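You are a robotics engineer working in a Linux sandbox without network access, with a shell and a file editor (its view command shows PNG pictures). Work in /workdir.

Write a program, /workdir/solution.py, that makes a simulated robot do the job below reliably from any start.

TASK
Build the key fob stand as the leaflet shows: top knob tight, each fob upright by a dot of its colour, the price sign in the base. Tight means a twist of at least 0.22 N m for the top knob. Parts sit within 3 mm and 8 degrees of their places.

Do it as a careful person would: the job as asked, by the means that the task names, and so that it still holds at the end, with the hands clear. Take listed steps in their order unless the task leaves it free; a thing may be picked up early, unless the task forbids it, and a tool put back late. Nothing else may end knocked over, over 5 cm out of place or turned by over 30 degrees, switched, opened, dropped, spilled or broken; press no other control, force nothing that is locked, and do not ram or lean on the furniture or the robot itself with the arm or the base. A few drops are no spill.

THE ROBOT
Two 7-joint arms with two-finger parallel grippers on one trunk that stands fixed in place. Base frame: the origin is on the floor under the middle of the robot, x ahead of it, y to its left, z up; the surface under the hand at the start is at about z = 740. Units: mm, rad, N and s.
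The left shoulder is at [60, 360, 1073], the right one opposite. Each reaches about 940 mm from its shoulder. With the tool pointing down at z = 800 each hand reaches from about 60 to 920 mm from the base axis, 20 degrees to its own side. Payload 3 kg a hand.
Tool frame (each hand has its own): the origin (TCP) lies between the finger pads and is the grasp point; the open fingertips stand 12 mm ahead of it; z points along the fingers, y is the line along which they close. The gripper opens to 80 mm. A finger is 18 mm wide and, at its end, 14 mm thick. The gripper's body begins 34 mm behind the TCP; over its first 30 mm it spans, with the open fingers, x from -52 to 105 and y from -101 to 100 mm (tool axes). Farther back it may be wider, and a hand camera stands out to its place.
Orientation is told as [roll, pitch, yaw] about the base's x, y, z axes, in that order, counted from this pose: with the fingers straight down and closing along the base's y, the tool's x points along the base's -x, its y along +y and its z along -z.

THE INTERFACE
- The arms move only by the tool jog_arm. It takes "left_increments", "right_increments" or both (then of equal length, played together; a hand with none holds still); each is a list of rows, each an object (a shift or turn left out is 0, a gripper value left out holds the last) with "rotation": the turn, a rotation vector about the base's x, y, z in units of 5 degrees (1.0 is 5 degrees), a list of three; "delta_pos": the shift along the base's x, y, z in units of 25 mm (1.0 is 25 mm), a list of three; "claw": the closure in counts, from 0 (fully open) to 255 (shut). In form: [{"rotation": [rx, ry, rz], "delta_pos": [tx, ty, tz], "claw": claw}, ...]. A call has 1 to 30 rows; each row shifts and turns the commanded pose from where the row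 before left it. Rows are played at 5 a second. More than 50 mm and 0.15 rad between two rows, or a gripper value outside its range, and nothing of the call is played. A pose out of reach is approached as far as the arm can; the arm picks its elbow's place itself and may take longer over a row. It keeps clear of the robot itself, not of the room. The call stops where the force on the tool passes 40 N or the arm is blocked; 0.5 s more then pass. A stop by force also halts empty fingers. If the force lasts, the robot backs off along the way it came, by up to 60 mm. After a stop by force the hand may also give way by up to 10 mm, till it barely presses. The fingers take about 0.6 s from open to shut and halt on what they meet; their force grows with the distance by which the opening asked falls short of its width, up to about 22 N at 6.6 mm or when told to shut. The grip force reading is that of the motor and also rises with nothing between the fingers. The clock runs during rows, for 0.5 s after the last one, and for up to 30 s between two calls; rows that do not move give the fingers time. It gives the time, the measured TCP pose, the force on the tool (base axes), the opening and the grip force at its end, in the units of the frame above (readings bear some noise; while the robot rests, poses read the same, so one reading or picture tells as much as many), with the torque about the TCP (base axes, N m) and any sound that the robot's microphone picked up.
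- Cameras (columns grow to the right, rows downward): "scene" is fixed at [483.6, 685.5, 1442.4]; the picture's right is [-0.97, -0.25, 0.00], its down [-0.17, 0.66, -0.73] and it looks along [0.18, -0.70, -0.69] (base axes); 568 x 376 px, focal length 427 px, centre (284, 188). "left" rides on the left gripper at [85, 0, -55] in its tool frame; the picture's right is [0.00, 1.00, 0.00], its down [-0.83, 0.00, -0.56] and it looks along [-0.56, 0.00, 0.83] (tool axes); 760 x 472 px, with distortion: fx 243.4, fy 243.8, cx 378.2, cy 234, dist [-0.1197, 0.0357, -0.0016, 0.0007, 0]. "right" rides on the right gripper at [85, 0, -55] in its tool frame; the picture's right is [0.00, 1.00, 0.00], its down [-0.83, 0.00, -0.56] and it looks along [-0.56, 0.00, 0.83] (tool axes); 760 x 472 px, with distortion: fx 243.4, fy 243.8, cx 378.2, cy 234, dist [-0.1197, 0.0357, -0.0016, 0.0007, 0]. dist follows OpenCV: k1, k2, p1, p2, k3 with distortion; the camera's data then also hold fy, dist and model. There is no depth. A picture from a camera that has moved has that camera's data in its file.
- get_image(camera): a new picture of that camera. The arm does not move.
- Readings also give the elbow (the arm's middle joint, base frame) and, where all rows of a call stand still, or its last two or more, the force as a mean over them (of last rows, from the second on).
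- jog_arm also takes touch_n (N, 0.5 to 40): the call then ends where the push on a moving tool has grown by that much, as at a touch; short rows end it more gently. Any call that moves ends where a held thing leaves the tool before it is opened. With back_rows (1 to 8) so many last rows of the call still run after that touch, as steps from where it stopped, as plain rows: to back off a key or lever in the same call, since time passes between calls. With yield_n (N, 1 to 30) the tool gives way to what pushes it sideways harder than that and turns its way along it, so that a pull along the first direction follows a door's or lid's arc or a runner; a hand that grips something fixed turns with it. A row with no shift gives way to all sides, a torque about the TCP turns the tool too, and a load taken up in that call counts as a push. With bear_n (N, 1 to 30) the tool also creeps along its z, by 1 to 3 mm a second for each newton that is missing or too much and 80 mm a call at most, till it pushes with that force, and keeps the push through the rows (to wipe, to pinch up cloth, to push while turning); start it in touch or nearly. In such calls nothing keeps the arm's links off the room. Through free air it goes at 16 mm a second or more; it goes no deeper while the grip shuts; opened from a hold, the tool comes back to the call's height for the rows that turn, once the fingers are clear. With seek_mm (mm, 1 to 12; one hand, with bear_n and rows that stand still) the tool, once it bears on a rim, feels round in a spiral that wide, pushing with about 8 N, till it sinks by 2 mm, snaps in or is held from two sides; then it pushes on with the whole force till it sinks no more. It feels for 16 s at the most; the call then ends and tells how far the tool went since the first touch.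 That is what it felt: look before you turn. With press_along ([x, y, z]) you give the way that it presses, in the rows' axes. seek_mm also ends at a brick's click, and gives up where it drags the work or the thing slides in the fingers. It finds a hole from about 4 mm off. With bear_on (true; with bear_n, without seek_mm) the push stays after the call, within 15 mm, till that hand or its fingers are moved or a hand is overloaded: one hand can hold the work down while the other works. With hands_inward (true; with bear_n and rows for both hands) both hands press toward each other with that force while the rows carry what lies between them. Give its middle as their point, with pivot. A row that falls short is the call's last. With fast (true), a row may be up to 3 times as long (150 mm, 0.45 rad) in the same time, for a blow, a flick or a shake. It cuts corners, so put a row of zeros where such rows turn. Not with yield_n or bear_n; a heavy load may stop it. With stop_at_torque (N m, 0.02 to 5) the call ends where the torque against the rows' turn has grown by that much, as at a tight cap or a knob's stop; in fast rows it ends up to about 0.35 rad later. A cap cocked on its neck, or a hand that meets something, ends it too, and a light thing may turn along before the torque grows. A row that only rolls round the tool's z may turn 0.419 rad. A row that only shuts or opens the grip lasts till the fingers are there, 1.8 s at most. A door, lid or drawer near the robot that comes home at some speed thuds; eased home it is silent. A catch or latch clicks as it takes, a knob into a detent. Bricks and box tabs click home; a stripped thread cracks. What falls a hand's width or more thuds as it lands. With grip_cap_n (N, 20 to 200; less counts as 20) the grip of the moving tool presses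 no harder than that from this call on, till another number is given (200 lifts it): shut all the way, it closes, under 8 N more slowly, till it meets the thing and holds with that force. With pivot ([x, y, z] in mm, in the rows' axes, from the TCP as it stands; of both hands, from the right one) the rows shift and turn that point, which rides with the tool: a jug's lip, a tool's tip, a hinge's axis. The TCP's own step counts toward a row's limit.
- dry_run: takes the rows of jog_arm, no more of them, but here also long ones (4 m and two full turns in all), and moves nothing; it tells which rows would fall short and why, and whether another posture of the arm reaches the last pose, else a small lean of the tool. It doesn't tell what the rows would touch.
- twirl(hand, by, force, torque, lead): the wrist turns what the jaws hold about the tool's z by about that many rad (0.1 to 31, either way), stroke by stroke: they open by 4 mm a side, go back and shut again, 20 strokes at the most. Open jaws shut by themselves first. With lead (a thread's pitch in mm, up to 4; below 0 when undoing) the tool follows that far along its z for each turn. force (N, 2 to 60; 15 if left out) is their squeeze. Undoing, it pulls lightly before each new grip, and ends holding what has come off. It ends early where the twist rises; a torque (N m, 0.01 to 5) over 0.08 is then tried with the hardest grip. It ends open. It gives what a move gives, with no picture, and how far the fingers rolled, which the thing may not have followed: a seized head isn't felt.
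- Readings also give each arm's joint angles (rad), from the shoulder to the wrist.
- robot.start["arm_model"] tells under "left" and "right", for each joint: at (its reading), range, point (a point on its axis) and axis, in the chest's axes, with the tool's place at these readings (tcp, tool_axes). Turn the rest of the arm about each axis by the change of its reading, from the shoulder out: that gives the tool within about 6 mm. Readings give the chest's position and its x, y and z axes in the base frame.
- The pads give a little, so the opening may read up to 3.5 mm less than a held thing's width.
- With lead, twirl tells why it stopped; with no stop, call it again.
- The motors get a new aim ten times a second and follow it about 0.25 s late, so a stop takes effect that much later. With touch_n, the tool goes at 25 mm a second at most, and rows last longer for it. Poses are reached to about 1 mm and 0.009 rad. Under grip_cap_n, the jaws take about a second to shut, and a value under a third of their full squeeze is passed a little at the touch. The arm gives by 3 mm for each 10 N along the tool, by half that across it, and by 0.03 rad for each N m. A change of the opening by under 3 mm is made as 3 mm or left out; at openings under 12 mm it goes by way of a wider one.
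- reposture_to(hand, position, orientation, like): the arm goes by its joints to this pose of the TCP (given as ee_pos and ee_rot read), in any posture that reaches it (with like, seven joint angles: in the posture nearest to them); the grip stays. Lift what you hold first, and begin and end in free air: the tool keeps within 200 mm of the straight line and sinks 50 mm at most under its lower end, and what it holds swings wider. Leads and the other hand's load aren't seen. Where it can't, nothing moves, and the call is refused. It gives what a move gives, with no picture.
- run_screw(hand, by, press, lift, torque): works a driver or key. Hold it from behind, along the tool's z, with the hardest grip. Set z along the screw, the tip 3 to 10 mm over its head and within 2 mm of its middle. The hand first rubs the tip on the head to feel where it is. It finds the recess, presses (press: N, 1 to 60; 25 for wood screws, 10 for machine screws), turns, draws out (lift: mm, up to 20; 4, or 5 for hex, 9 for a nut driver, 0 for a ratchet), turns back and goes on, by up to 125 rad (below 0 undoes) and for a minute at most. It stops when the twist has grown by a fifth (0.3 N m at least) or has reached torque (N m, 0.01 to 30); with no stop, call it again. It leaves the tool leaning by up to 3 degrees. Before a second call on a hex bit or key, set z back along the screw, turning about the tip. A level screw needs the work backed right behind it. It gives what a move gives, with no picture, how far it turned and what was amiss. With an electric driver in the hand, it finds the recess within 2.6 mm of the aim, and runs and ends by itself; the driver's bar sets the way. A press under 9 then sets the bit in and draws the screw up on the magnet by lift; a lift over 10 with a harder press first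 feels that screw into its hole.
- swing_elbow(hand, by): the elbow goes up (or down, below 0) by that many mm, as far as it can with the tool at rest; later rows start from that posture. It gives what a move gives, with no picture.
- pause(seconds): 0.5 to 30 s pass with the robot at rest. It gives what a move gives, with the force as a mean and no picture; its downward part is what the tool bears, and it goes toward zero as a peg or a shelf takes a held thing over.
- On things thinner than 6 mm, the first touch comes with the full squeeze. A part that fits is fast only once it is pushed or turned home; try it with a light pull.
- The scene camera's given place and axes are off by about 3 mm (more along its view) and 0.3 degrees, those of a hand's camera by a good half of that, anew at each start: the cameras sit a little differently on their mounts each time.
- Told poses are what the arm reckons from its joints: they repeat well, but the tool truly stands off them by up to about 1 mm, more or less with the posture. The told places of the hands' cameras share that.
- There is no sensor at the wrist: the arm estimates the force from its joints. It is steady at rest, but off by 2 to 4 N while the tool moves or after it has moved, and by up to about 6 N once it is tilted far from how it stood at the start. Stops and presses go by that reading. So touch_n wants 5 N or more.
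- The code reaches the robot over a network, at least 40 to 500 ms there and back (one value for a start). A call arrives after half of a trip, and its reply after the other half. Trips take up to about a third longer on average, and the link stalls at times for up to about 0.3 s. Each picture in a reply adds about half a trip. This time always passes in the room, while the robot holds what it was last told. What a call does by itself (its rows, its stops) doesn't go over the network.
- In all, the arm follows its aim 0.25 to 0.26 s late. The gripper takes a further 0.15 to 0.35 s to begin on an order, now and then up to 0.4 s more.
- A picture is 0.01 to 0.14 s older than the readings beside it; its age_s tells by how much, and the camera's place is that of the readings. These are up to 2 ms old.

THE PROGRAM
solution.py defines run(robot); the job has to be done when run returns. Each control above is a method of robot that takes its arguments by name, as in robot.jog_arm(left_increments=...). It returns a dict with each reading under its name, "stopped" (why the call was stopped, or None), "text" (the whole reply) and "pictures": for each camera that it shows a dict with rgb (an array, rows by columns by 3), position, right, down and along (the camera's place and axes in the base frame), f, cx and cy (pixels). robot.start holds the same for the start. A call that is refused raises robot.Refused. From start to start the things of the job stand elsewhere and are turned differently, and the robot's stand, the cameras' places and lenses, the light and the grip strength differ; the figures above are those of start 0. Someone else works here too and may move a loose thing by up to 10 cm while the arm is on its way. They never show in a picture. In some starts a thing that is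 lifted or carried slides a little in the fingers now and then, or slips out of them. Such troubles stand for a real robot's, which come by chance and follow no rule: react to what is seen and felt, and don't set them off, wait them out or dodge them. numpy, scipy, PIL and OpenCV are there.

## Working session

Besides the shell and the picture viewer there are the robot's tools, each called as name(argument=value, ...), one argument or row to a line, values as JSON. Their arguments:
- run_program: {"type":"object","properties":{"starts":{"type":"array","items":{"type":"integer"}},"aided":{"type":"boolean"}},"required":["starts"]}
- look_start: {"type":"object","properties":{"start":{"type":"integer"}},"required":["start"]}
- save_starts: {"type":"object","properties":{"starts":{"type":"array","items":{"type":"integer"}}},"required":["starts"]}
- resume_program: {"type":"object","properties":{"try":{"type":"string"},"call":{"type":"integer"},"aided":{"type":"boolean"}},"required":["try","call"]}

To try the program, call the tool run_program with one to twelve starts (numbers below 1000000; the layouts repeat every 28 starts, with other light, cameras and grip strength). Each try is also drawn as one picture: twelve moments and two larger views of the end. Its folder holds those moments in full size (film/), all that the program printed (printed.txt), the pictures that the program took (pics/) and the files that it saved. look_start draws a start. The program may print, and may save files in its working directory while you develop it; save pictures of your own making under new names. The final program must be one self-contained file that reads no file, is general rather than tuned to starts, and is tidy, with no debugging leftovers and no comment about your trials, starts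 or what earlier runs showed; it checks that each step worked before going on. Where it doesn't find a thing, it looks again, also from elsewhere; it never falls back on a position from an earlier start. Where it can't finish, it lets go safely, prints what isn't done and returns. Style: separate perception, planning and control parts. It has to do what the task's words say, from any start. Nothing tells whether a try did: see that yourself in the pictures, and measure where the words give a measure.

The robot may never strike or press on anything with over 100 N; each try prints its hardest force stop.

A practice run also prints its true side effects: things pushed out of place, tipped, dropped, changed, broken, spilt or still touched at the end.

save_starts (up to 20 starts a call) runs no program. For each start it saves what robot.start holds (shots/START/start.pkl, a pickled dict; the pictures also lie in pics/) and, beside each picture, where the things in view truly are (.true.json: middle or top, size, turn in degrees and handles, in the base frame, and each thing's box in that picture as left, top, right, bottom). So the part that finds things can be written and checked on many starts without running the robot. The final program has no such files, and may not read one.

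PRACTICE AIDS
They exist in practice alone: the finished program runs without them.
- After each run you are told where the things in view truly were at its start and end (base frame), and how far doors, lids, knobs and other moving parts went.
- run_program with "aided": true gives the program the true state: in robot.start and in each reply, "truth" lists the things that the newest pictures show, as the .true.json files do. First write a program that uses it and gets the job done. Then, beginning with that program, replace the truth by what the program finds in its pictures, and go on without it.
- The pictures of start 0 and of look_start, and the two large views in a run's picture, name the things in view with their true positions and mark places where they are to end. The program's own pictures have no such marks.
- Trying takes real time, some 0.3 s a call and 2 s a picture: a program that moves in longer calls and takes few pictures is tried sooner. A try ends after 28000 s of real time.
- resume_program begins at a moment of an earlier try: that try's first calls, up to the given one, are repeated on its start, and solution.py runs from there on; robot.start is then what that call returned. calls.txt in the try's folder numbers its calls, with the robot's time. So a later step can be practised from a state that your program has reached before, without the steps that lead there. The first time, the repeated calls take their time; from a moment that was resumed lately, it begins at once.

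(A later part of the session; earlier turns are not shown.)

```bash
cd /workdir; cat src/d_control.py; cat src/a_model.py
```

```text
# =============================================================================
# Control
# =============================================================================

ROWS_PER_CALL = 30
STRIDE = 45.0   # mm a row
TOUCH = 6.0     # N
REST_JOINTS = [-0.5, -0.6, 0.0, 2.6, 0.0, 1.1, -0.5]    # rad


class Setback(Exception):
    """A step has not worked out. `lost` is a thing whose place is no longer known."""

    def __init__(self, reason, lost=None):
        super().__init__(reason)
        self.lost = lost


class Blocked(Setback):
    """The hand has not got to where it was to go."""


class Arm:
    """One arm with its gripper and camera. What it holds moves along with it."""

    def __init__(self, robot, side):
        self.robot, self.side = robot, side
        self.load, self.grip, self.load_width = None, None, 0.0
        self.read(robot.start)
        self.aim = self.pose
        self.camera = Camera(robot.start["pictures"][side], self.pose)
        self.shoulder = (np.array(robot.start["arm_model"][side]["point"][0]) @ robot.start["chest axes"]
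                         + robot.start["chest position"])
        self.rest_pose = tool_pose((390, 540 * np.sign(self.shoulder[1]), TABLE_Z + 340))

    def read(self, reply, aim=None):
        """Takes in the reply to a call whose rows lead to `aim`; gives the reason for a stop, if there is one."""
        attitude = Rotation.from_euler("xyz", reply[f"{self.side}_ee_rot"]).as_rotvec(degrees=True)
        self.pose = motion(np.r_[reply[f"{self.side}_ee_pos"], attitude]) @ TOOL_DOWN
        self.opening, self.twist = reply[f"{self.side}_width"], reply[f"{self.side}_wrist_torque"][2]
        joints = np.degrees(reply[f"{self.side}_joint angles"])
        self.swivel, self.bent_over = abs(joints[2]), abs(joints[4]) > 90 and joints[5] < 0
        stopped = reply["stopped"] or ""
        if aim is None or stopped and "row's line" not in stopped:
            aim = self.pose
        elif stopped:
            along = unit(aim[:3, 3] - self.aim[:3, 3])
            aim = shift(*along * (along @ (self.pose[:3, 3] - aim[:3, 3]))) @ aim
        # Rows count from the commanded pose, which is not told. The measured pose scatters around it.
        offset, spin = step_between(np.eye(4), inverse(aim) @ self.pose)
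        self.aim = aim @ motion(np.r_[offset, spin] * (0.3 if self.is_at(aim, 1.5, 0.7) else 1))
        if self.load:
            self.load.move_to(self.pose @ inverse(self.grip))
            if self.opening < self.load_width - 4:
                lost, self.load = self.load, None
                raise Setback(f"the {lost.name} has slipped from the fingers", lost)
        return stopped

    def is_at(self, pose, distance=4.0, angle=2.5):
        offset, spin = step_between(self.pose, pose)
        return length(offset) < distance and length(spin) < angle

    def call(self, control, **arguments):
        try:
            return getattr(self.robot, control)(**arguments)
        except self.robot.Refused as refusal:
            raise Setback(f"the robot refuses {control} ({refusal})") from refusal

    def picture(self):
        return self.call("get_image", camera=self.side)["pictures"][self.side], self.opening

    def look(self):
        return self.camera.view(*self.picture())

    def rows(self, poses, **extra):
        steps = [step_between(*pair) for pair in zip([self.aim, *poses], poses)]
        rows = [{"delta_pos": (offset / 25).tolist(), "rotation": (spin / 5).tolist()} for offset, spin in steps]
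        return {f"{self.side}_increments": [row | extra for row in rows]}

    def play(self, poses, **options):
        """Sends a row for each pose; gives the reason for a stop, if there is one."""
        while poses:
            poses = self.path(poses[:1], 49, swing=8.4)[:-1] + poses
            batch, poses = poses[:ROWS_PER_CALL], poses[ROWS_PER_CALL:]
            stopped = self.read(self.call("jog_arm", **self.rows(batch), **options), batch[-1])
            if stopped or not self.is_at(batch[-1], 30, 10):
                return stopped or "out of reach"
        return ""

    def drive_fingers(self, opening):
        self.read(self.call("jog_arm", **self.rows([self.aim], claw=round(255 * (1 - opening / 80)))), self.aim)

    def unwind(self):
        """Brings the elbow, which creeps aside in the course of work, upright again at the rest pose."""
        self.read(self.call("reposture_to", hand=self.side, position=self.rest_pose[:3, 3].tolist(),
                            orientation=[0, 0, 0], like=REST_JOINTS))

    def path(self, corners, stride, **options):
        return [pose for pair in zip([self.aim, *corners], corners)
                for pose in Reach(self.shoulder).between(*pair, stride, **options)]

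    def can_follow(self, corners):
        poses = self.path(corners, 50, swing=12)
        poses = poses[::-(len(poses) // ROWS_PER_CALL + 1)][::-1]
        return not poses or "fall short" not in self.call("dry_run", **self.rows(poses))["text"]

    def follow(self, poses):
        """Goes through free air, a row for each pose."""
        stopped = self.play(poses)
        if poses and not stopped and not self.is_at(poses[-1], 1.5, 0.7):
            stopped = self.play(self.path(poses[-1:], 10, eased=True))
        if stopped or poses and not self.is_at(poses[-1]):
            raise Blocked(f"the {self.side} arm has not got to its aim ({stopped or 'out of reach'})")

    def move(self, corners, stride=STRIDE, swing=7.5):
        self.follow(self.path(corners, stride, swing=swing, eased=True))

    def feel(self, pose, stride, touch=TOUCH):
        """Goes toward the pose until something is in the way; gives the height that is left."""
        for _ in range(4):
            before = self.pose[2, 3]
            stopped = self.play(self.path([pose], stride), touch_n=touch)
            left = self.pose[2, 3] - pose[2, 3]
            if not stopped or left < 1.5 or before - self.pose[2, 3] < 3:
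                break
            # The force reading drifts on the way, so a touch counts once it comes twice at one place.
            self.play([raised(self.aim, 2)])
        return left

    def struggle_up(self):
        """Feels its way up as well as a wrist at its limit allows; leaning outward eases the wrist."""
        position = np.r_[self.pose[:2, 3], self.rest_pose[2, 3]]
        coordinates = Reach(self.shoulder).coordinates(self.pose)
        coordinates[:6] = np.r_[position, 55 * unit(np.cross(position - self.shoulder, UP))]
        if self.feel(Reach.pose(coordinates), 8, 15) < -40:
            raise Blocked(f"the {self.side} arm finds no way up")

    def wipe(self, offset):
        """Moves sideways while pressing down."""
        self.play([self.aim] * 6 + self.path([shift(*offset) @ self.aim], 9), bear_n=10, press_along=[0, 0, -1])

    def open(self, opening):
        """Lets go of the load, if there is one."""
        self.load = None
        if abs(self.opening - opening) > 2:
            self.drive_fingers(opening)

    def grasp(self, body, hold):
        """Shuts the fingers on a body; they centre it, so only offsets along their faces remain."""
        offset, spin = step_between(np.eye(4), inverse(body.pose @ hold.pose) @ self.pose)
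        self.drive_fingers(0)
        if not (-3.5 < self.opening - hold.width < 1.5 if hold.final else self.opening > hold.width / 2):
            self.open(hold.opening)
            raise Blocked(f"the fingers have missed the {body.name}", body)
        self.carry(body, hold.pose @ motion(np.r_[offset, spin] * (1, 0, 1, 0, 1, 0)))

    def carry(self, body, grip):
        self.load, self.grip, self.load_width = body, grip, self.opening
        body.move_to(self.pose @ inverse(grip))

    def run_down(self, body):
        """Turns the body between the fingers along a 1 mm thread; tells whether it has met its seat."""
        stopped = self.read(self.call("twirl", hand=self.side, by=31, force=30, torque=0.2, lead=1.0))
        if "nothing" in stopped:
            raise Setback(f"the {body.name} is not between the fingers", body)
        return bool(stopped)

    def wring(self, pose, torque):
        """Turns clockwise while pressing down, which keeps the work from turning; tells whether the torque is met."""
        idle, opening = [self.twist], self.opening
        self.move([pose])
        idle.append(self.twist)
        self.drive_fingers(0)
        self.play([self.aim] * 8, bear_n=15)
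        rest, twists, met = np.median(idle + [self.twist]), [0.0] * 4, False
        while not met and len(twists) < 20:
            if self.play([self.aim @ turn("z", angle) for angle in (2, 4, 4, 4)], bear_n=15):
                break
            twists.append(self.twist - rest)
            # Weak fingers slide round before the full torque is reached, so a lasting smaller one counts too.
            met = np.mean(twists[-2:]) >= torque or np.mean(twists[-5:]) >= 0.7 * torque
        self.aim = self.pose
        self.open(opening)
        return met


"""Builds the key fob stand of the leaflet with two arms and their hand cameras.

Sections: geometry, model of the parts, perception, planning, control, the job.
Lengths are in mm, angles in degrees, poses are 4 x 4 matrices in the base frame.
"""
import itertools
from contextlib import contextmanager
from dataclasses import dataclass, field, replace
from functools import cached_property, lru_cache

import cv2
import numpy as np
from scipy import ndimage
from scipy.spatial.transform import Rotation

# =============================================================================
# Geometry
# =============================================================================

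UP = np.array([0.0, 0.0, 1.0])


def shift(x=0.0, y=0.0, z=0.0):
    pose = np.eye(4)
    pose[:3, 3] = x, y, z
    return pose


def turn(axis, angle):
    i, j = {"x": (1, 2), "y": (2, 0), "z": (0, 1)}[axis]
    cos, sin = np.cos(np.radians(angle)), np.sin(np.radians(angle))
    pose = np.eye(4)
    pose[[i, i, j, j], [i, j, i, j]] = cos, -sin, sin, cos
    return pose


def motion(step):
    """The pose for a shift (first three numbers) and a rotation vector (last three)."""
    pose = shift(*step[:3])
    pose[:3, :3] = Rotation.from_rotvec(step[3:], degrees=True).as_matrix()
    return pose


def step_between(start, end):
    """Shift and rotation vector, in base axes, that lead from one pose to another."""
    spin = Rotation.from_matrix(end[:3, :3] @ start[:3, :3].T).as_rotvec(degrees=True)
    return end[:3, 3] - start[:3, 3], spin


def raised(pose, height):
    return shift(z=height) @ pose


def apply(pose, points):
    return points @ pose[:3, :3].T + pose[:3, 3]


def placed(poses, points):
    """The points at each of many poses."""
    return np.float32(points) @ np.float32(poses[:, :3, :3].transpose(0, 2, 1)) + np.float32(poses[:, None, :3, 3])


def inverse(pose):
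    return np.linalg.inv(pose)


def length(vectors):
    return np.sqrt(np.einsum("...i,...i", vectors, vectors))


def unit(vectors):
    return vectors / np.maximum(length(vectors), 1e-9)[..., None]


def wrap(angle, period=360.0):
    return (angle + period / 2) % period - period / 2


def bearing(vectors):
    return np.degrees(np.arctan2(vectors[..., 1], vectors[..., 0]))


def levelled(pose):
    return shift(*pose[:3, 3]) @ turn("z", bearing(pose[:3, 0]))


def tilt(pose):
    return np.degrees(np.arccos(np.clip(pose[2, 2], -1, 1)))


# =============================================================================
# Model of the parts and of the hand
# =============================================================================

TABLE_Z = 740.0

# Mean and spread of (log brightness, log red/green, log green/blue), relative to the table top.
TONES = {
    "table": ((0.0, 0.0, 0.0), (0.5, 0.06, 0.07)),
    "pad": ((-1.2, 0.05, 0.08), (0.4, 0.06, 0.07)),
    "white": ((0.8, 0.07, 0.1), (0.25, 0.06, 0.06)),
    "walnut": ((-0.6, 0.33, 0.25), (0.5, 0.09, 0.09)),
    "beech": ((0.1, 0.22, 0.36), (0.55, 0.06, 0.09)),
    "orange": ((-0.4, 0.66, 0.65), (0.55, 0.13, 0.2)),
    "yellow": ((-0.2, 0.3, 1.2), (0.55, 0.1, 0.35)),
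    "red": ((-0.5, 0.85, 0.2), (0.6, 0.25, 0.12)),
    "blue": ((-0.4, -0.25, -0.38), (0.6, 0.17, 0.16)),
    "green": ((-0.4, -0.35, 0.48), (0.6, 0.22, 0.15)),
    "bore": ((-2.1, 0.4, 0.3), (0.4, 0.25, 0.3)),
    "slot": ((-0.9, 0.28, 0.46), (0.3, 0.06, 0.09)),
}
COLOURS = list(TONES)
TONE_MEANS = np.array([mean for mean, _ in TONES.values()], np.float32)
TONE_SPREADS = np.array([spread for _, spread in TONES.values()], np.float32)
TABLE = COLOURS.index("table")
PLAIN = [COLOURS.index(name) for name in ("table", "pad")]
HOLLOW = [COLOURS.index(name) for name in ("bore", "slot")]
UNKNOWN = -1


@dataclass(eq=False)
class Solid:
    """A box, or a cylinder about its z axis. One without thickness is a mark on a surface."""
    frame: np.ndarray
    half: np.ndarray
    colour: int
    round: bool

    @property
    def is_mark(self):
        return self.half[2] < 0.1

    def edges(self, spacing, eye=None):
        """Points and tangents along the edges, and along the outline as seen from `eye`."""
        points, tangents = [], []

        def line(middle, axis):
            count = int(np.clip(2 * self.half[axis] / spacing, 1, 60))
            along = np.outer((np.arange(count) + 0.5) * 2 / count - 1, np.eye(3)[axis])
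            points.append(middle + along * self.half)
            tangents.append(np.tile(np.eye(3)[axis], (count, 1)))

        ends = (0,) if self.is_mark else (-1, 1)
        if self.round:
            radius = self.half[0]
            count = 4 * int(np.clip(np.pi * radius / 2 / spacing, 2, 40))
            angles = np.arange(count) * 2 * np.pi / count
            ring = np.c_[np.cos(angles), np.sin(angles), 0 * angles]
            for end in ends:
                points.append(radius * ring + end * self.half[2] * UP)
                tangents.append(np.cross(UP, ring))
            if eye is not None:
                eye = apply(inverse(self.frame), eye)
                aside = np.arccos(radius / max(length(eye[:2]), radius))
                angles = np.arctan2(eye[1], eye[0]) + np.array([-aside, aside])
            for angle in angles if self.half[2] > spacing else ():
                line(radius * np.array([np.cos(angle), np.sin(angle), 0]), 2)
        else:
            for side, end in itertools.product((-1, 1), ends):
                line(self.half * (0, side, end), 0)
                line(self.half * (side, 0, end), 1)
                if end:
                    line(self.half * (side, end, 0), 2)
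        return apply(self.frame, np.vstack(points)), np.vstack(tangents) @ self.frame[:3, :3].T

    def surface(self, spacing):
        ticks = [np.linspace(-1, 1, int(2 * half / spacing) + 2) for half in self.half]
        cube = np.stack(np.meshgrid(*ticks), -1).reshape(-1, 3)
        cube = cube[np.abs(cube).max(1) == 1]
        if self.round:
            cube[:, :2] = unit(cube[:, :2]) * np.abs(cube[:, :2]).max(1, keepdims=True)
        return apply(self.frame, cube * self.half)


def box(colour, xs, ys, zs, frame=np.eye(4), round=False):
    """Each extent is a (low, high) pair, or a size that is centred on zero."""
    spans = np.array([(-s / 2, s / 2) if np.isscalar(s) else sorted(s) for s in (xs, ys, zs)], float)
    colour = UNKNOWN if colour is None else COLOURS.index(colour)
    return Solid(frame @ shift(*spans.mean(1)), np.ptp(spans, axis=1) / 2, colour, round)


def cylinder(colour, diameter, zs, frame=np.eye(4)):
    return box(colour, diameter, diameter, zs, frame, round=True)


def mark(z):
    return z - 0.05, z + 0.05


@dataclass(eq=False)
class Body:
    """A rigid thing. Its origin is under its middle, and z is up when it stands as it should."""
    name: str
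    solids: list
    height: float = 0.0
    symmetry: float = 360.0    # it looks the same after this turn about z; 0 for round things
    reversible: bool = False   # it looks the same upside down
    grip_width: float = 0.0
    grip_height: float = 0.0
    delicacy: float = 1.0      # how much it matters that it is set down gently
    telltales: tuple = ()      # what tells its ends apart: a dark point, a plain point and the way that both face
    pose: np.ndarray = field(default_factory=shift)
    riders: list = field(default_factory=list)

    def family(self):
        return [self] + [body for rider in self.riders for body in rider.family()]

    def move_to(self, pose):
        change = pose @ inverse(self.pose)
        for body in self.family():
            body.pose = change @ body.pose

    def surface(self, spacing):
        return apply(self.pose, np.vstack([solid.surface(spacing) for solid in self.solids if not solid.is_mark]))

    @property
    def middle(self):
        return apply(self.pose, UP * self.height / 2)

    @property
    def radius(self):
        return round(max(self.solids[0].half[0], self.height / 2))

    @property
    def flat(self):
        return self.solids[0].half[0] < 5

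    @property
    def face(self):
        """The normal and the centre of its main plate."""
        return (self.pose @ self.solids[0].frame)[:3, [self.solids[0].half.argmin(), 3]].T

    @property
    def tipped(self):
        return bool(tilt(self.pose) > 6)

    @property
    def overturned(self):
        return bool(tilt(self.pose) > 135)


BASE_THICKNESS, POST_TOP, STUD_TOP, KNOB_THREAD = 24.0, 200.0, 215.0, 6.0
DISC_THICKNESS, SLOT_DEPTH = 16.0, 12.0
RACK_THICKNESS, RACK_FLOOR = 14.0, 4.0
SIGN_SLOT = shift(x=-118.0, z=BASE_THICKNESS - SLOT_DEPTH)
UPRIGHT_DISC = turn("y", 90)
# Colour: tier, distance of the slots from the post, distance of the dots, bearing of the first.
FOB_PLACES = {
    "red": ("large tier", 76.0, 64.0, 0),
    "blue": ("large tier", 76.0, 64.0, 45),
    "green": ("small tier", 40.0, 28.0, 0),
}


def make_base():
    """The origin is under the post, and the sign's slot lies toward -x."""
    return Body("base", [
        box("walnut", (-135, 75), 150, (0, BASE_THICKNESS)),
        box("bore", 7.7, 51, mark(SLOT_DEPTH), SIGN_SLOT),
        box("beech", 14, 14, (BASE_THICKNESS, POST_TOP)),
        cylinder(None, 6, (POST_TOP, STUD_TOP)),
    ], STUD_TOP, grip_width=14, grip_height=POST_TOP - 16)


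def make_sleeve(name, colour, height):
    solids = [cylinder(colour, 32, (0, height))] + [cylinder("bore", 20.1, mark(z)) for z in (0, height)]
    return Body(name, solids, height, symmetry=0, reversible=True, grip_width=32,
                grip_height=max(height - 6, 18))


def make_tier(name, diameter):
    solids = [cylinder("beech", diameter, (0, DISC_THICKNESS)),
              cylinder("beech", 34, (DISC_THICKNESS, 30)),
              box("slot", 14.5, 14.5, mark(30))]
    for colour, (tier, slot, dot, first) in FOB_PLACES.items():
        for angle in range(first, 360, 90) if tier == name else ():
            solids.append(box("slot", 7.7, 29, mark(DISC_THICKNESS), turn("z", angle) @ shift(slot)))
            solids.append(cylinder(colour, 9, mark(DISC_THICKNESS), turn("z", angle) @ shift(dot)))
    return Body(name, solids, 30, symmetry=90, grip_width=34, grip_height=32, delicacy=3)


def make_knob():
    solids = [cylinder("walnut", 36, (1, 22)), cylinder("walnut", 33, (0, 24))]
    hole = tuple(((0, 0, 0), (x, y, 0), -UP) for x in (-7, 7) for y in (-7, 7))
    return Body("knob", solids, 24, symmetry=0, grip_width=36, grip_height=17, telltales=hole)


def make_fob(colour):
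    """Like the sign, it faces along x. It has a ring on top and an emblem on each face."""
    return Body(f"{colour} fob", [
        box(colour, 7, 28, (0, 32)),
        cylinder(colour, 28, 7, shift(z=32) @ UPRIGHT_DISC),
        cylinder(None, 21, 2.5, shift(z=57.5) @ UPRIGHT_DISC),
        *(cylinder(None, 15, mark(face), shift(z=28) @ UPRIGHT_DISC) for face in (-3.5, 3.5)),
    ], 68, symmetry=180, grip_width=28, grip_height=39)


def make_rack():
    rack = Body("rack", [box("beech", 156, 180, (0, RACK_THICKNESS))], RACK_THICKNESS)
    for (column, colour), row in itertools.product(enumerate(FOB_PLACES), range(4)):
        fob = make_fob(colour)
        fob.pose = shift(40 * row - 60, 62 - 62 * column, RACK_FLOOR)
        rack.riders.append(fob)
    return rack


def make_sign():
    """Its top corners are cut off, and its heading is printed near the top of each face."""
    solids = [box("yellow", 7, 50, (0, 36)), box("yellow", 7, 42, (36, 40))]
    solids += [box("yellow", 7, 5.6, 5.6, shift(0, y, 36) @ turn("x", 45)) for y in (-21, 21)]
    heading = tuple(((3.5 * side, y, 32.5), (3.5 * side, y, 7.5), (side, 0, 0))
                    for side in (-1, 1) for y in range(-18, 19, 4))
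    return Body("sign", solids, 40, symmetry=180, grip_width=50, grip_height=34, telltales=heading)


def make_holder():
    return Body("holder", [box("beech", 36, 72, (0, RACK_THICKNESS))], RACK_THICKNESS, symmetry=180,
                riders=[replace(make_sign(), pose=shift(z=RACK_FLOOR))])


def make_hand(opening, pose=np.eye(4)):
    """The gripper with its camera and the arm's last link, in the tool frame."""
    gap = opening / 2
    solids = [box(None, 42, 206, (-100, -34)),
              box(None, (-52, -21), 36, (-80, -46)),
              box(None, (77, 113), 28, (-83, -49)),
              box(None, (21, 55), 28, (-100, -80)),
              box(None, (55, 80), 28, (-92, -68)),
              cylinder(None, 92, (-260, -105)),
              box(None, 70, (0, 100), (-165, -120)),
              box(None, 40, (-100, 0), (-125, -100))]
    for side in (-1, 1):
        solids.append(box(None, 18, (side * gap, side * (gap + 14)), (-10, 12)))
        solids.append(box(None, 21, (side * (gap + 3), side * (gap + 27)), (-34, -10)))
    return Body("hand", solids, pose=pose)


def make_pads(opening, pose):
    """The camera's side of the dark finger pads; their uneven faces and their roots are masked."""
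    gap, solids = opening / 2, []
    for side in (-1, 1):
        solids.append(box("pad", (0, 8.75), (side * (gap + 0.5), side * (gap + 9.4)), (-7, 9.5)))
        solids.append(box(None, 19, (side * (gap - 1), side * (gap + 1.5)), (-8, 10)))
        solids.append(box(None, 19, (side * (gap - 1), side * (gap + 14)), (-10, -4)))
    return Body("pads", solids, pose=pose)


class Scene:
    """The solids of some bodies where they stand now, for casting rays and taking distances."""

    def __init__(self, bodies):
        self.solids = [solid for body in bodies for solid in body.solids]
        frames = np.array([body.pose @ solid.frame for body in bodies for solid in body.solids])
        self.axes, self.centres = frames[:, :3, :3], frames[:, :3, 3]
        self.half = np.array([solid.half for solid in self.solids])
        self.round = np.array([solid.round for solid in self.solids])
        self.colours = np.array([solid.colour for solid in self.solids] + [TABLE])

    def cast(self, origin, directions):
        """Depth and index of the solid that each ray meets first; -1 stands for the table behind."""
        toward = self.centres - origin
        near = (toward @ directions.T) ** 2 > (length(toward) ** 2 - length(self.half) ** 2)[:, None]
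        solid, ray = np.nonzero(near)
        start = np.einsum("sji,sj->si", self.axes, -toward)[solid]
        heading = np.einsum("kji,kj->ki", self.axes[solid], directions[ray]) + 1e-12
        half, round = self.half[solid], self.round[solid]
        middle, spread = -start / heading, half / np.abs(heading)
        speed = (heading[round, :2] ** 2).sum(1)
        closest = -(start[round, :2] * heading[round, :2]).sum(1) / speed
        chord = closest ** 2 - ((start[round, :2] ** 2).sum(1) - half[round, 0] ** 2) / speed
        middle[round, :2] = closest[:, None]
        spread[round, :2] = (np.sign(chord) * np.sqrt(np.abs(chord)))[:, None]
        entry, leave = (middle - spread).max(1), (middle + spread).min(1)
        hits = np.flatnonzero((entry > 0) & (entry < leave))
        hits = hits[np.argsort(-entry[hits])]
        depth, first = np.full(len(directions), np.inf), np.full(len(directions), -1)
        depth[ray[hits]], first[ray[hits]] = entry[hits], solid[hits]
        return depth, first

    def covers(self, point, margin=5.0):
        local = np.einsum("sji,sj->si", self.axes, point - self.centres)
        local[self.round, :2] = length(local[self.round, :2])[:, None]
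        return bool((np.abs(local) < self.half + margin).all(1).any())
```

```bash
cd /workdir; sed -n 1,330p src/b_perception.py
```

```text
# =============================================================================
# Perception
# =============================================================================

CELL = 3.0
SIGHTED, SUPPORTED = 0.42, 0.38     # the least score of a sighting, and the least support of a fit
RESTING_BONUS = 0.06    # a part is likelier to lie or stand than to lean
# How far a thing may be off, along and about each axis.
ROUGH, FINE, LYING = (2.5, 2.5, 1, 0.2, 0.2, 2.5), (1, 1, 0.4, 0.1, 0.1, 1.5), (2.5, 2.5, 0, 0, 0, 5)
WORK_AREA = (330.0, 1140.0, -690.0, 750.0)
TONE_WEIGHTS = np.array([1 / 0.45, 1 / 0.08, 1 / 0.1], np.float32)


def camera_pose(picture):
    left, _, right = np.linalg.svd(np.array([picture["right"], picture["down"], picture["along"]], float))
    pose = shift(*picture["position"])
    pose[:3, :3] = (left @ right).T
    return pose


def odds_of_colours(tones):
    """For each colour, how likely each of these tones is to be that colour."""
    odds = np.array([(1 + length((tones - mean) / spread) ** 2 / 8) ** -5
                     for mean, spread in zip(TONE_MEANS, TONE_SPREADS)])
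    odds /= odds.sum(0) + 0.002
    odds[[COLOURS.index("walnut"), COLOURS.index("beech")]] += odds[HOLLOW]
    return odds


class View:
    """One picture of a hand camera, with the hand that took it."""

    def __init__(self, picture, hand, mount_error=np.zeros(3), table_tone=np.zeros(3)):
        pose = camera_pose(picture)
        self.axes = pose[:3, :3].T
        self.origin = pose[:3, 3] + hand.pose[:3, :3] @ mount_error
        self.focal = np.array([picture["f"], picture.get("fy", picture["f"])])
        self.centre = np.array([picture["cx"], picture["cy"]])
        self.distortion = np.array(picture.get("dist", np.zeros(5)), float)
        self.hand = hand
        self.rgb = cv2.GaussianBlur(np.asarray(picture["rgb"], np.float32), (0, 0), 0.6)
        self.table_tone = np.float32(table_tone)

    def project(self, points):
        """Pixel of each point; points that the lens cannot see land far outside the picture."""
        local = (points - self.origin) @ self.axes.T
        depth = np.maximum(local[..., 2], 1.0)
        x, y = np.clip(local[..., 0] / depth, -9, 9), np.clip(local[..., 1] / depth, -9, 9)
        k1, k2, p1, p2, k3 = self.distortion
        r2 = x * x + y * y
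        gain = 1 + r2 * (k1 + r2 * (k2 + r2 * k3))
        bent = np.stack([x * gain + 2 * p1 * x * y + p2 * (r2 + 2 * x * x),
                         y * gain + 2 * p2 * x * y + p1 * (r2 + 2 * y * y)], -1)
        return bent * self.focal + self.centre

    def shows(self, pixels, border=3):
        rows, columns = self.rgb.shape[:2]
        return np.all((pixels > border) & (pixels < np.array([columns, rows]) - 1 - border), axis=-1)

    def tones(self, rgb):
        red, green, blue = np.moveaxis(np.log(np.maximum(rgb, 0) + 4), -1, 0)
        return np.stack([(red + green + blue) / 3, red - green, green - blue], -1) - self.table_tone

    @cached_property
    def colour_odds(self):
        return odds_of_colours(self.tones(self.rgb))

    def render(self, bodies, colours=()):
        """Pictures of how far away the bodies are, and of where they show each colour; both a little wide."""
        rows, columns = self.rgb.shape[:2]
        pixels = np.stack(np.meshgrid(np.arange(1, columns + 1, 3), np.arange(1, rows + 1, 3)), -1)
        flat = cv2.undistortPoints(((pixels - self.centre) / self.focal).reshape(-1, 1, 2), np.eye(3), self.distortion)
        scene = Scene(bodies)
        depth, solid = scene.cast(self.origin, unit(np.c_[flat[:, 0], np.ones(len(flat))]) @ self.axes)
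        nearness, *shown = (ndimage.maximum_filter(np.float32(layer).reshape(pixels.shape[:2]), 3)
                            .repeat(3, 0).repeat(3, 1)[:rows, :columns]
                            for layer in [-depth] + [scene.colours[solid] == colour for colour in colours])
        return -nearness, shown

    @cached_property
    def behind_hand(self):
        return np.uint8(np.isfinite(self.render([self.hand])[0]))


class Camera:
    """A hand's camera. It learns how it sits on its mount from the finger pads that it sees."""

    def __init__(self, picture, tool):
        self.to_tool = inverse(camera_pose(picture)) @ tool
        self.mount_error, self.table_tone = np.zeros(3), np.zeros(3)

    def view(self, picture, opening):
        hand = make_hand(opening, camera_pose(picture) @ self.to_tool)
        return View(picture, hand, self.mount_error, self.table_tone)

    def calibrate(self, shots):
        """`shots` are pictures of the table, each with the opening of the fingers."""
        errors, tones = [], []
        for picture, opening in shots:
            pads = make_pads(opening, camera_pose(picture) @ self.to_tool)
            view = View(picture, Body("no hand", [], pose=pads.pose))
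            pose, support = fit(pads, [view], [], (4, 4, 4, 0, 0, 0), pads.pose)
            errors.append((support, -apply(inverse(pads.pose), pose[:3, 3])))
            xs, ys = np.mgrid[520:900:6, -200:200:6]
            pixels = view.project(np.stack([xs, ys + 0.6 * view.origin[1], np.full(xs.shape, TABLE_Z)], -1))
            tones.append(view.tones(sample(view.rgb, pixels))[view.shows(pixels)])
        best = max(support for support, _ in errors)
        self.mount_error = np.median([error for support, error in errors if support >= 0.85 * best], 0)
        tones = np.vstack(tones)
        self.table_tone = np.percentile(tones, 30, axis=0)
        for _ in range(5):
            apart = length(tones[:, 1:] - self.table_tone[1:])
            self.table_tone = np.median(tones[apart <= np.percentile(apart, 40)], 0)


def sample(image, pixels, how=cv2.INTER_LINEAR):
    return cv2.remap(image, pixels.astype(np.float32), None, how, borderMode=cv2.BORDER_REPLICATE)


@dataclass
class Edges:
    """Points on a model's visible edges, and the edges of the picture found across each of them."""
    points: np.ndarray
    gradient: np.ndarray    # pixels across the edge for each mm that the point moves
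    offsets: np.ndarray     # of the three likeliest picture edges, in pixels
    quality: np.ndarray     # 0 to 1: how well their change of colour agrees with the model's


def visible_edges(view, bodies, scene):
    """Points and tangents of the edges with a different colour on each side, and those colours."""
    points, tangents = [], []
    for body in bodies:
        eye = apply(inverse(body.pose), view.origin)
        for solid in body.solids:
            if solid.colour != UNKNOWN:
                local, along = solid.edges(3 * length(eye - solid.frame[:3, 3]) / view.focal[0], eye)
                points.append(apply(body.pose, local))
                tangents.append(along @ body.pose[:3, :3].T)
    points, tangents = np.vstack(points), np.vstack(tangents)
    sight, distance = unit(points - view.origin), length(points - view.origin)
    across = unit(np.cross(tangents, sight))
    rays = sight + np.array([-2, -0.2, 0.2, 2])[:, None, None] * across / view.focal[0]
    depth, solid = (found.reshape(4, -1) for found in scene.cast(view.origin, unit(rays).reshape(-1, 3)))
    colour = scene.colours[solid]
    keep = (view.shows(view.project(points), 8) & (colour != UNKNOWN).all(0) & (depth[1:3].min(0) > distance - 4)
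            & (colour[0] == colour[1]) & (colour[1] != colour[2]) & (colour[2] == colour[3]))
    return points[keep], tangents[keep], colour[0, keep], colour[3, keep]


def measure_edges(view, bodies, scene, reach):
    """Looks up to `reach` mm to either side of each visible edge of the bodies."""
    points, tangents, before, after = visible_edges(view, bodies, scene)
    if not len(points):
        return Edges(*[np.zeros((0, 3))] * 4)
    pixels = view.project(points)
    along = unit(view.project(points + 0.1 * tangents) - pixels)
    normal = np.c_[along[:, 1], -along[:, 0]]
    gradient = np.stack([((view.project(points + 0.1 * axis) - pixels) * normal).sum(1) * 10
                         for axis in np.eye(3)], 1)
    span = np.ceil(np.clip(reach * np.percentile(length(gradient), 80), 3, 30)) + 2
    steps = np.arange(-span, span + 0.1, 0.5)
    line = pixels[:, None] + steps[:, None] * normal[:, None]
    profile = np.mean([sample(view.rgb, line + aside * along[:, None], cv2.INTER_CUBIC) for aside in (-1, 0, 1)], 0)
    slope = length(profile[:, 4:-2] - profile[:, 2:-4])
    low, middle, high = slope[:, :-2], slope[:, 1:-1], slope[:, 2:]
    offsets = steps[4:-4] + 0.25 * (low - high) / np.minimum(low + high - 2 * middle, -1e-6)
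    tones = view.tones(profile) * TONE_WEIGHTS
    wanted = (TONE_MEANS[after] - TONE_MEANS[before]) * TONE_WEIGHTS
    agreement = np.einsum("nsc,nc->ns", tones[:, 8:] - tones[:, :-8], wanted / (wanted ** 2).sum(1)[:, None])
    peak = middle >= ndimage.maximum_filter1d(slope, 7, axis=1)[:, 1:-1]
    quality = np.clip(agreement / 0.45, 0, 1) ** 2 * peak * (middle > 2)
    best = np.argsort(np.abs(steps[4:-4]) * 0.3 / span - quality, axis=1)[:, :3]
    quality = np.take_along_axis(quality, best, 1)
    return Edges(points, gradient, np.take_along_axis(offsets, best, 1) * (quality > 0), quality)


def solve_edges(edges, frame, spread, so_far, window):
    """The small motion, in `frame`, that lays the model's edges on those found, and how well each lies."""
    pull = edges.gradient @ frame[:3, :3]
    jacobian = np.c_[pull, np.radians(np.cross(apply(inverse(frame), edges.points), pull))]
    prior = np.diag(1 / np.maximum(spread, 1e-3) ** 2)
    step, weight = np.zeros(6), np.zeros(len(pull))
    for width in np.geomspace(max(window, 0.6), 0.6, 12):
        miss = (edges.offsets - (jacobian @ step)[:, None]) / width
        likely = edges.quality * np.exp(-0.5 * miss ** 2)
        likely /= likely.sum(1, keepdims=True) + 0.1
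        weight, trust = likely.sum(1), 1 / max(width, 1.0) ** 2
        step = np.linalg.solve(trust * jacobian.T @ (weight[:, None] * jacobian) + prior,
                               trust * jacobian.T @ (likely * edges.offsets).sum(1) - prior @ so_far)
    return step, weight


def fit(body, views, others, spread, frame=None):
    """Fits a body and its riders to the pictures, without moving it.

    `spread` tells how far it may be off along and about the axes of `frame` (by default those of
    the base, at the body). Gives the pose and the share of the visible edges that bear it out.
    """
    family, start, spread = body.family(), body.pose, np.array(spread, float)
    frame = shift(*start[:3, 3]) if frame is None else frame
    others = [other for other in others if other not in family]
    total, reach, weight = np.zeros(6), 2 * spread[:3].max() + 1, ()
    for _ in range(5):
        found = [measure_edges(view, family, Scene(family + others + [view.hand]), reach) for view in views]
        edges = Edges(*(np.vstack([getattr(one, name) for one in found]) for name in Edges.__annotations__))
        if len(edges.points) < 8:
            weight = ()
            break
        step, weight = solve_edges(edges, frame, spread, total, reach * np.median(length(edges.gradient)) / 2)
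        total += step
        body.move_to(frame @ motion(total) @ inverse(frame) @ start)
        reach = max(reach / 3, 1.5)
        if length(step) < 0.25:
            break
    pose = body.pose
    body.move_to(start)
    return pose, float(np.mean(weight)) if len(weight) else 0.0


class TopView:
    """Several pictures laid over one grid of the table, at any height."""

    def __init__(self, views, area=WORK_AREA, cell=CELL):
        self.views, self.cell = views, cell
        self.grid = np.stack(np.mgrid[area[0]:area[1]:cell, area[2]:area[3]:cell], -1)
        self._layers = {}

    def sights(self, z):
        """For each picture: the pixel of each cell, its distance, and whether it is in sight."""
        points = np.dstack([self.grid, np.full(self.grid.shape[:2], z)])
        for view in self.views:
            pixels = np.float32(view.project(points))
            seen = view.shows(pixels) & (sample(view.behind_hand, pixels, cv2.INTER_NEAREST) == 0)
            yield view, pixels, np.float32(length(points - view.origin)), seen

    def layer(self, z, colour):
        """How likely each cell at that height is to be of that colour, and how likely not to be."""
        if (z, colour) not in self._layers:
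            total, weights, least = 0.0, 1e-6, 1.0
            for view, pixels, distance, seen in self.sights(z):
                odds, weight = sample(view.colour_odds[colour], pixels), seen * (300 / distance) ** 3
                total, weights = total + weight * odds, weights + weight
                least = np.where(seen, np.minimum(least, odds), least)
            self._layers[z, colour] = np.float32(total / weights), np.float32(1 - (least + total / weights) / 2)
        return self._layers[z, colour]

    def probes(self, body):
        """Cells, counted from the body's origin: a weighted group within each colour, and one around it."""
        scene, origin = Scene(body.family()), body.pose[:3, 3]
        span = int((length(scene.centres - origin) + length(scene.half)).max() / self.cell) + 4
        cells = np.stack(np.mgrid[-span:span + 1, -span:span + 1], -1)
        rays = unit(np.dstack([cells * self.cell, np.full(cells.shape[:2], -1e5)])).reshape(-1, 3)
        depth, solid = scene.cast(origin + 1e5 * UP, rays)
        level = 4 * np.round(np.maximum(scene.centres[solid, 2], origin[2] + 1e5 + depth * rays[:, 2] - 4) / 4)
        gap, nearest = ndimage.distance_transform_edt(solid.reshape(cells.shape[:2]) < 0, self.cell, True, True)
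        colour, level = (a.reshape(gap.shape)[tuple(nearest)] for a in (scene.colours[solid], level))

        def choose(mask, outside):
            chosen = tuple(np.random.default_rng(0).permutation(np.argwhere(mask))[:20].T)
            return [(*probe, outside) for probe in zip(cells[chosen], level[chosen], colour[chosen])]

        within = []
        for one in set(colour.ravel()) - {UNKNOWN, *HOLLOW}:
            inset = ndimage.distance_transform_edt((colour == one) & (gap == 0))
            group = choose((inset > 0) & (np.abs(inset - min(2, inset.max())) < 0.7), False)
            within.append((group, np.sqrt((inset > 0).sum())))
        return within, choose((np.abs(gap - 6) < 2) & (colour != UNKNOWN), True)

    def vote(self, probes):
        total = np.zeros(self.grid.shape[:2], np.float32)
        rows, columns = total.shape
        for (down, right), z, colour, outside in probes:
            total[max(-down, 0):max(rows - down, 0), max(-right, 0):max(columns - right, 0)] += \
                self.layer(z, colour)[outside][max(down, 0):max(rows + down, 0), max(right, 0):max(columns + right, 0)]
        return total / len(probes)

    def proposals(self, body, attitudes):
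        """The likeliest poses of the body: one of the attitudes, shifted over the table."""
        start = body.pose
        best, choice = np.zeros(self.grid.shape[:2]), np.zeros(self.grid.shape[:2], int)
        for index, attitude in enumerate(attitudes):
            body.move_to(attitude)
            within, around = self.probes(body)
            votes, weights = zip(*((np.log(self.vote(group) + 0.01), weight) for group, weight in within))
            score = np.exp(np.average(votes, 0, weights)) * self.vote(around)
            choice[score > best] = index
            best = np.maximum(best, score)
        body.move_to(start)
        peaks = np.argwhere((best == ndimage.maximum_filter(best, int(24 / self.cell))) & (best > 0.4 * best.max()))
        peaks = sorted(map(tuple, peaks), key=lambda peak: -best[peak])
        return [(best[peak], shift(*self.grid[peak]) @ attitudes[choice[peak]]) for peak in peaks]

    def sightings(self, body, attitudes, others, count=5):
        """Proposals fitted to the pictures, each with a score from 0 to 1, the best first."""
        start, found = body.pose, []
        for score, pose in self.proposals(body, attitudes):
            body.move_to(pose)
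            if len(found) < count and not (others and Scene(others).covers(body.middle)):
                pose, support = fit(body, self.views, others, (4, 4, 0, 0, 0, 5))
                found.append((np.sqrt(score * support), pose))
        body.move_to(start)
        return sorted(found, key=lambda sighting: -sighting[0])

    def clutter(self, bodies):
        """How high each cell may be filled by things that are neither the table nor these bodies."""
        depths = [view.render(bodies)[0] for view in self.views]
        levels = (3, 12, 24, 36, 48, 66, 90, 130, 190, 280)
        height, filled = np.zeros(self.grid.shape[:2]), np.ones(self.grid.shape[:2], bool)
        for level, above in zip(levels, levels[1:]):
            strange, plain = 0, 0
            for (view, pixels, distance, seen), depth in zip(self.sights(TABLE_Z + level), depths):
                known = sample(depth, pixels, cv2.INTER_NEAREST)
                odd = np.isinf(known) & (sample(view.colour_odds[PLAIN].sum(0), pixels) < 0.5)
                strange, plain = strange + (seen & odd), plain + (seen & ~odd & (known > distance))
            solid = ndimage.binary_opening((strange >= 2) & (4 * plain < strange))
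            filled &= ndimage.binary_closing(solid, iterations=2) | solid
            height[filled] = above
        return height


def skin(body):
    """Points spread evenly over a body, counted from its middle, with the way they face and their colours."""
    scene = Scene([replace(body, pose=shift(z=-body.height / 2))])
    size, spacing = max(body.height / 2, *body.solids[0].half), min(body.solids[0].half[1] / 3.5, 14)
    square = np.mgrid[-size:size:spacing, -size:size:spacing].reshape(2, -1).T + 1
    found = []
    for axis, side in itertools.product(range(3), (-1, 1)):
        normal = side * np.eye(3)[axis]
        rays = unit(np.insert(square, axis, 0, 1) - 1e4 * normal)
        depths, solids = scene.cast(1e4 * normal, rays)
```

```bash
cd /workdir; sed -n 330,620p src/b_perception.py
```

```text
        depths, solids = scene.cast(1e4 * normal, rays)
        found += [(1e4 * normal + depth * ray, normal, colour)
                  for depth, ray, colour in zip(depths, rays, scene.colours[solids])
                  if np.isfinite(depth) and colour != UNKNOWN]
    return tuple(map(np.array, zip(*found)))


class Hunt:
    """Looks for a part, in any attitude, where the pictures show colours that nothing else explains."""

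    def __init__(self, part, views, others):
        self.part, self.views, self.others = part, views, others
        self.points, self.normals, colours = skin(part)
        self.scale = max(part.solids[0].half[1] / 25, 1)
        self.palette, self.colours = np.unique(colours, return_inverse=True)
        self.layers = []
        at_best = np.diag(odds_of_colours(TONE_MEANS))[self.palette, None, None]
        for view in views:
            depth, explained = view.render(others + [view.hand], self.palette)
            likeness = np.minimum(view.colour_odds[self.palette] / at_best, 1)
            self.layers.append((view, depth, likeness * (2 - np.array(explained)) - 1))

    def evidence(self, points, colours):
        """For each picture: from -1 to 1, whether it shows these colours at the points; and the way to its lens."""
        for view, depth, gains in self.layers:
            pixels, sight = view.project(points), view.origin - points
            seen = view.shows(pixels)
            columns, rows = np.moveaxis(np.where(seen[..., None], pixels + 0.5, 0).astype(int), -1, 0)
            yield gains[colours, rows, columns] * (seen & (length(sight) < depth[rows, columns] + 4)), sight

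    def scores(self, poses):
        """The area, in all pictures, that bears out each pose of the part's middle; and the whole area."""
        points, normals = placed(poses, self.points), self.normals @ poses[:, :3, :3].transpose(0, 2, 1)
        score, area = 0.0, 0.0
        for gains, sight in self.evidence(points, self.colours):
            facing = np.maximum(np.einsum("npi,npi->np", normals, sight), 0) / length(sight) ** 3
            score = score + (facing * np.where(points[..., 2] < TABLE_Z - 3, -1, gains)).sum(1)
            area = area + facing.sum(1)
        return score, area

    def patches(self, area):
        """Points at which the pictures agree on a patch of the part's main colour."""
        levels = TABLE_Z + np.array([5, 12, 20, 30, 42, 54, 66, 82, 100, 125, 150, 175, 205])
        grid = np.stack(np.meshgrid(np.arange(*area[:2], 5), np.arange(*area[2:], 5), levels, indexing="ij"), -1)
        main = np.searchsorted(self.palette, self.part.solids[0].colour)
        votes = ndimage.gaussian_filter(sum(gains for gains, _ in self.evidence(grid, main)),
                                        (self.part.solids[0].half[1] / 14,) * 2 + (0,))
        peaks = (votes == ndimage.maximum_filter(votes, (13, 13, 5))) & (votes > max(0.4 * votes.max(), 0))
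        return grid[peaks][np.argsort(-votes[peaks])[:4]]

    def climb(self, point):
        """The poses near this point that explain most, found by trial from many attitudes."""
        random = np.random.default_rng(0)

        def jolted(poses, distance, angle):
            poses = poses.copy()
            poses[:, :3, 3] += random.normal(0, distance * self.scale, (len(poses), 3))
            poses[:, :3, :3] @= Rotation.from_rotvec(random.normal(0, angle, (len(poses), 3)), degrees=True).as_matrix()
            return poses

        lying = [turn("y", 90) @ turn("z", roll) for roll in (0, 90)]
        poses = np.array([shift(*point) @ turn("z", heading) @ attitude
                          for heading in range(0, 360, 3) for attitude in (np.eye(4), *lying)])
        poses = np.vstack([jolted(poses, 7, 5), jolted(poses, 7, 30)])
        for count, size in zip(np.geomspace(60, 6, 24).astype(int), np.geomspace(5, 0.5, 24)):
            poses = poses[np.argsort(-self.scores(poses)[0])[:count]]
            trials = np.array([poses] + [jolted(poses, size, 3 * size) for _ in range(240 // count)])
            best = self.scores(trials.reshape(-1, 4, 4))[0].reshape(-1, count).argmax(0)
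            poses = trials[best, np.arange(count)]
        return poses

    def proposals(self, area):
        for poses in map(self.climb, self.patches(area)):
            score, whole = self.scores(poses)
            poses = poses[score > 0.2 * whole] @ shift(z=-self.part.height / 2)
            if self.part.symmetry == 90:
                faces = [*poses[:1], *poses[:1] @ shift(z=DISC_THICKNESS) @ turn("y", 180)]
                poses = [pose @ turn("z", angle) for pose in faces for angle in range(0, 90, 8)]
            elif self.part.flat:
                poses = [*poses, *self.turned_round(poses[:3])]
            yield from poses

    def turned_round(self, pose):
        """The pose in which the coloured body of the part lies end for end."""
        return pose @ shift(z=self.points[:, 2].min() + self.points[:, 2].max()) @ end_for_end(self.part)

    def sighting(self, pose, spread, bonus=0.0):
        """The pose as fitted to the pictures, after a score from 0 to 1."""
        trial = replace(self.part, pose=pose, riders=[])
        pose, support = fit(trial, self.views, self.others, spread, shift(*trial.middle))
        score, whole = self.scores((pose @ shift(z=trial.height / 2))[None])
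        return float(np.sqrt(max(score[0] / whole[0], 0) * support)) + bonus, pose

    def telltales_seen(self, pose):
        """Above zero where the pictures show the part's dark marks at this pose, below where they lack them."""
        total = 0.0
        for (view, depth, _), (*points, normal) in itertools.product(self.layers, self.part.telltales):
            points = apply(pose, np.array(points))
            pixels, sight = np.int32(np.round(view.project(points))), view.origin - points[0]
            facing = unit(sight) @ pose[:3, :3] @ normal
            in_sight = view.shows(pixels).all() and depth[pixels[:, 1], pixels[:, 0]].min() > length(sight) - 15
            if facing > 0.3 and in_sight:
                dark, plain = (view.tones(view.rgb[y - 2:y + 3, x - 2:x + 3])[..., 0].min() for x, y in pixels)
                total += facing * (min(plain - dark, 0.5) - 0.25)
        return total

    def right_way_round(self, pose):
        """A flat part that stands in a slot is upright. Otherwise its marks tell."""
        return max((pose, self.turned_round(pose)),
                   key=lambda one: (self.part.flat and tilt(one) < 10, self.telltales_seen(one)))


def end_for_end(part):
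    return shift(z=part.height) @ turn("y", 180)


def righted(part, pose, plumb=()):
    """A round part gets a level y axis and, if it may, its top end up. The steepest axis in `plumb` is made so."""
    axes = pose[:3, :3]
    if not part.symmetry:
        axis = axes[:, 2] * (-1 if part.reversible and axes[2, 2] < 0 else 1)
        across = unit(np.cross(UP, axis) + (0, 1e-6, 0))
        axes = np.c_[np.cross(across, axis), across, axis]
    if plumb:
        steepest = axes[:, max(plumb, key=lambda index: abs(axes[2, index]))]
        axes = Rotation.align_vectors(UP, steepest * np.copysign(1, steepest[2]))[0].as_matrix() @ axes
    pose = shift(*apply(pose, UP * part.height / 2))
    pose[:3, :3] = axes
    return pose @ shift(z=-part.height / 2)


def standing(body):
    """The attitudes in which a body can stand on the table."""
    return [shift(z=TABLE_Z) @ turn("z", angle) for angle in np.arange(0, body.symmetry or 1, 6)]


def presence(body, views, others, least=0.0):
    """From 0 to 1: do the colours bear out that the body is there? None unless that share of it is in sight."""
    others = [other for other in others if other is not body]
    points, with_it, without_it = body.surface(max(body.solids[0].half) / 7), [], []
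    for view in views:
        pixels, rays = view.project(points), unit(points - view.origin)
        scenes = Scene(others + [view.hand, body]), Scene(others + [view.hand])
        there, gone = (scene.colours[scene.cast(view.origin, rays)[1]] for scene in scenes)
        telling = view.shows(pixels) & (there != gone) & (gone != UNKNOWN) & ~np.isin(there, [UNKNOWN, *HOLLOW])
        columns, rows = np.round(pixels[telling]).astype(int).T
        with_it.extend(view.colour_odds[there[telling], rows, columns])
        without_it.extend(view.colour_odds[gone[telling], rows, columns])
    in_sight = len(with_it) >= max(12, least * len(points))
    return float(np.mean(np.array(with_it) > np.maximum(without_it, 0.2))) if in_sight else None


def outline(points):
    return cv2.convexHull(np.float32(points[:, :2]))[:, 0]


class Bench:
    """What is known of the things on the table."""

    def __init__(self):
        self.base, self.rack, self.holder = make_base(), make_rack(), make_holder()
        self.stack = [make_sleeve("short sleeve", "walnut", 20), make_tier("large tier", 190),
                      make_sleeve("long sleeve", "walnut", 54), make_tier("small tier", 112),
                      make_sleeve("orange sleeve", "orange", 44), make_knob()]
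        self.knob, self.fobs, self.sign = self.stack[-1], list(self.rack.riders), self.holder.riders[0]
        self.parts = [*self.stack, *self.fobs, self.sign]
        self.bodies = [self.base, self.rack, self.holder, *self.parts]
        self.clutter = []       # outlines of strange things, each with the height of its top
        self.table = None       # an outline within which there surely is table

    def named(self, name):
        return next(body for body in self.bodies if body.name == name)

    def besides(self, body):
        family = body.family() if body else []
        return [other for other in self.bodies if other not in family]

    def host_of(self, body):
        return next((host for host in self.bodies if body in host.riders), None)

    def whole_of(self, body):
        host = self.host_of(body)
        return self.whole_of(host) if host else body

    def set_host(self, body, host):
        for other in self.bodies:
            other.riders = [rider for rider in other.riders if rider is not body] + [body] * (other is host)

    def survey(self, views):
        """Finds all things, the big ones and the surest first; returns those that it cannot find."""
        top, found = TopView(views), []
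        things = [self.base, self.rack, self.holder, *self.stack]
        for round_ones in (False, True):
            known = [body for thing in found for body in thing.family()]
            sightings = [(score, pose, body) for body in things if (body.symmetry == 0) == round_ones
                         for score, pose in top.sightings(body, standing(body), known)]
            for score, pose, body in sorted(sightings, key=lambda sighting: -sighting[0]):
                taken = any(length(pose[:3, 3] - other.pose[:3, 3]) < 28 for other in found)
                if score > SIGHTED and body not in found and not taken:
                    body.move_to(pose)
                    found.append(body)
        if len(found) == len(things):
            self.table = outline(np.vstack([thing.surface(10) for thing in things]))
            self.map_clutter(views)
        return [thing for thing in things if thing not in found]

    def map_clutter(self, views):
        top = TopView(views, cell=6)
        heights = top.clutter(self.bodies)
        # A flat patch of strange colour looks tall as well, but a rack is set up with room for a hand.
        for body in [*self.fobs, self.sign]:
            heights[length(top.grid - body.pose[:2, 3]) < 135] = 0
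        self.clutter = [(top.grid[contour[:, 0, 1], contour[:, 0, 0]], TABLE_Z + height)
                        for height in np.unique(heights[heights > 0])
                        for contour in cv2.findContours(np.uint8(heights >= height), cv2.RETR_EXTERNAL,
                                                        cv2.CHAIN_APPROX_SIMPLE)[0]]

    def refine(self, body, views):
        """Measures a body that is about where it is thought to be; tells whether it is there."""
        pose, support = fit(body, views, self.bodies, LYING if body.tipped else FINE if self.host_of(body) else ROUGH)
        if support >= SUPPORTED:
            body.move_to(pose)
        return support >= SUPPORTED

    def sits(self, part, view):
        """Whether a part is seen where it is thought to be; by its colour, if it shows no edges there."""
        pose, support = fit(part, [view], self.bodies, (1, 1, 3, 1, 1, 2))
        if not support:
            return (presence(part, [view], self.bodies) or 0) > 0.6
        offset, spin = step_between(part.pose, pose)
        return support >= SUPPORTED and length(offset) < 5.5 and length(spin) < 7

    def missing(self, view):
        """The loose parts that the picture shows to be gone from their places."""
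        shares = {part: presence(part, [view], self.bodies, 0.3) for part in self.parts if not self.host_of(part)}
        return [part for part, share in shares.items() if share is not None and share < 0.1]

    def grip_seen(self, part, view, grip):
        """The grip as the picture shows it, or None where a flat part has swung too far to be made out."""
        frame = levelled(view.hand.pose)
        pose, support = fit(part, [view], self.bodies, (0.3, 0.3, 3, 0.3, 0.3, 0.3), frame)
        swung, swung_support = fit(part, [view], self.bodies, (2, 0.3, 3, 0.3, 5, 0.5), frame)
        if swung_support > support + 0.15:
            pose, support = swung, swung_support
        offset, spin = step_between(part.pose, pose)
        if support >= SUPPORTED and (part.flat or max(length(offset), length(spin)) > 2.5):
            return inverse(pose) @ view.hand.pose
        return None if part.flat else grip

    def search(self, body, views, around, radius):
        """Looks for a body around a point; tells whether it is found."""
        area = np.clip(np.repeat(around[:2], 2) + np.array([-1, 1, -1, 1]) * radius,
                       np.repeat(WORK_AREA[::2], 2), np.repeat(WORK_AREA[1::2], 2))
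        sightings = [] if body.flat else TopView(views, area).sightings(body, standing(body), self.besides(body))
        if body in self.parts:
            sightings = self.hunt(body, views, area, [pose for _, pose in sightings[:2]])
        score, pose = max(sightings + [(0, None)], key=lambda sighting: sighting[0])
        if score < SIGHTED:
            return False
        if body in self.parts:
            pose, host = self.resting(body, righted(body, pose), 0)
            self.set_host(body, host)
        body.move_to(pose)
        return True

    def hunt(self, part, views, area, likely):
        """Sightings of a part in any attitude. One in which it lies or stands squarely is preferred."""
        hunt = Hunt(part, views, self.besides(part))
        free = [hunt.sighting(pose, (2, 2, 2, 6, 6, 6)) for pose in hunt.proposals(area)]
        likely = likely + [self.resting(part, righted(part, pose, range(3)), 6)[0] for _, pose in free]
        square = [hunt.sighting(pose, LYING, RESTING_BONUS) for pose in likely]
        if self.host_of(part) and not part.tipped:
            square.append(hunt.sighting(part.pose, FINE, 2 * RESTING_BONUS))
        leaning = [(score, pose) for score, pose in free if np.abs(righted(part, pose)[2, :3]).max() < 0.99]
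        return [(score, hunt.right_way_round(pose)) for score, pose in leaning + square
                if replace(part, pose=pose).surface(8)[:, 2].min() > TABLE_Z - 5]

    def resting(self, part, pose, gap):
        """The pose brought up out of what is under the part, or down on it by at most `gap`; and what that is."""
        trial, floor, host = replace(part, pose=pose), TABLE_Z, None
        for other in self.besides(part):
            depth = Scene([other]).cast(trial.middle, -UP[None])[0][0]
            if other.symmetry and not other.flat and depth < 40 and trial.middle[2] - depth > floor:
                floor, host = trial.middle[2] - depth, other
        height = trial.surface(4)[:, 2].min() - floor
        on_post = length((trial.middle - self.base.middle)[:2]) < 8
        return raised(pose, -height * (-5 < height < gap)), self.base if on_post else host
```

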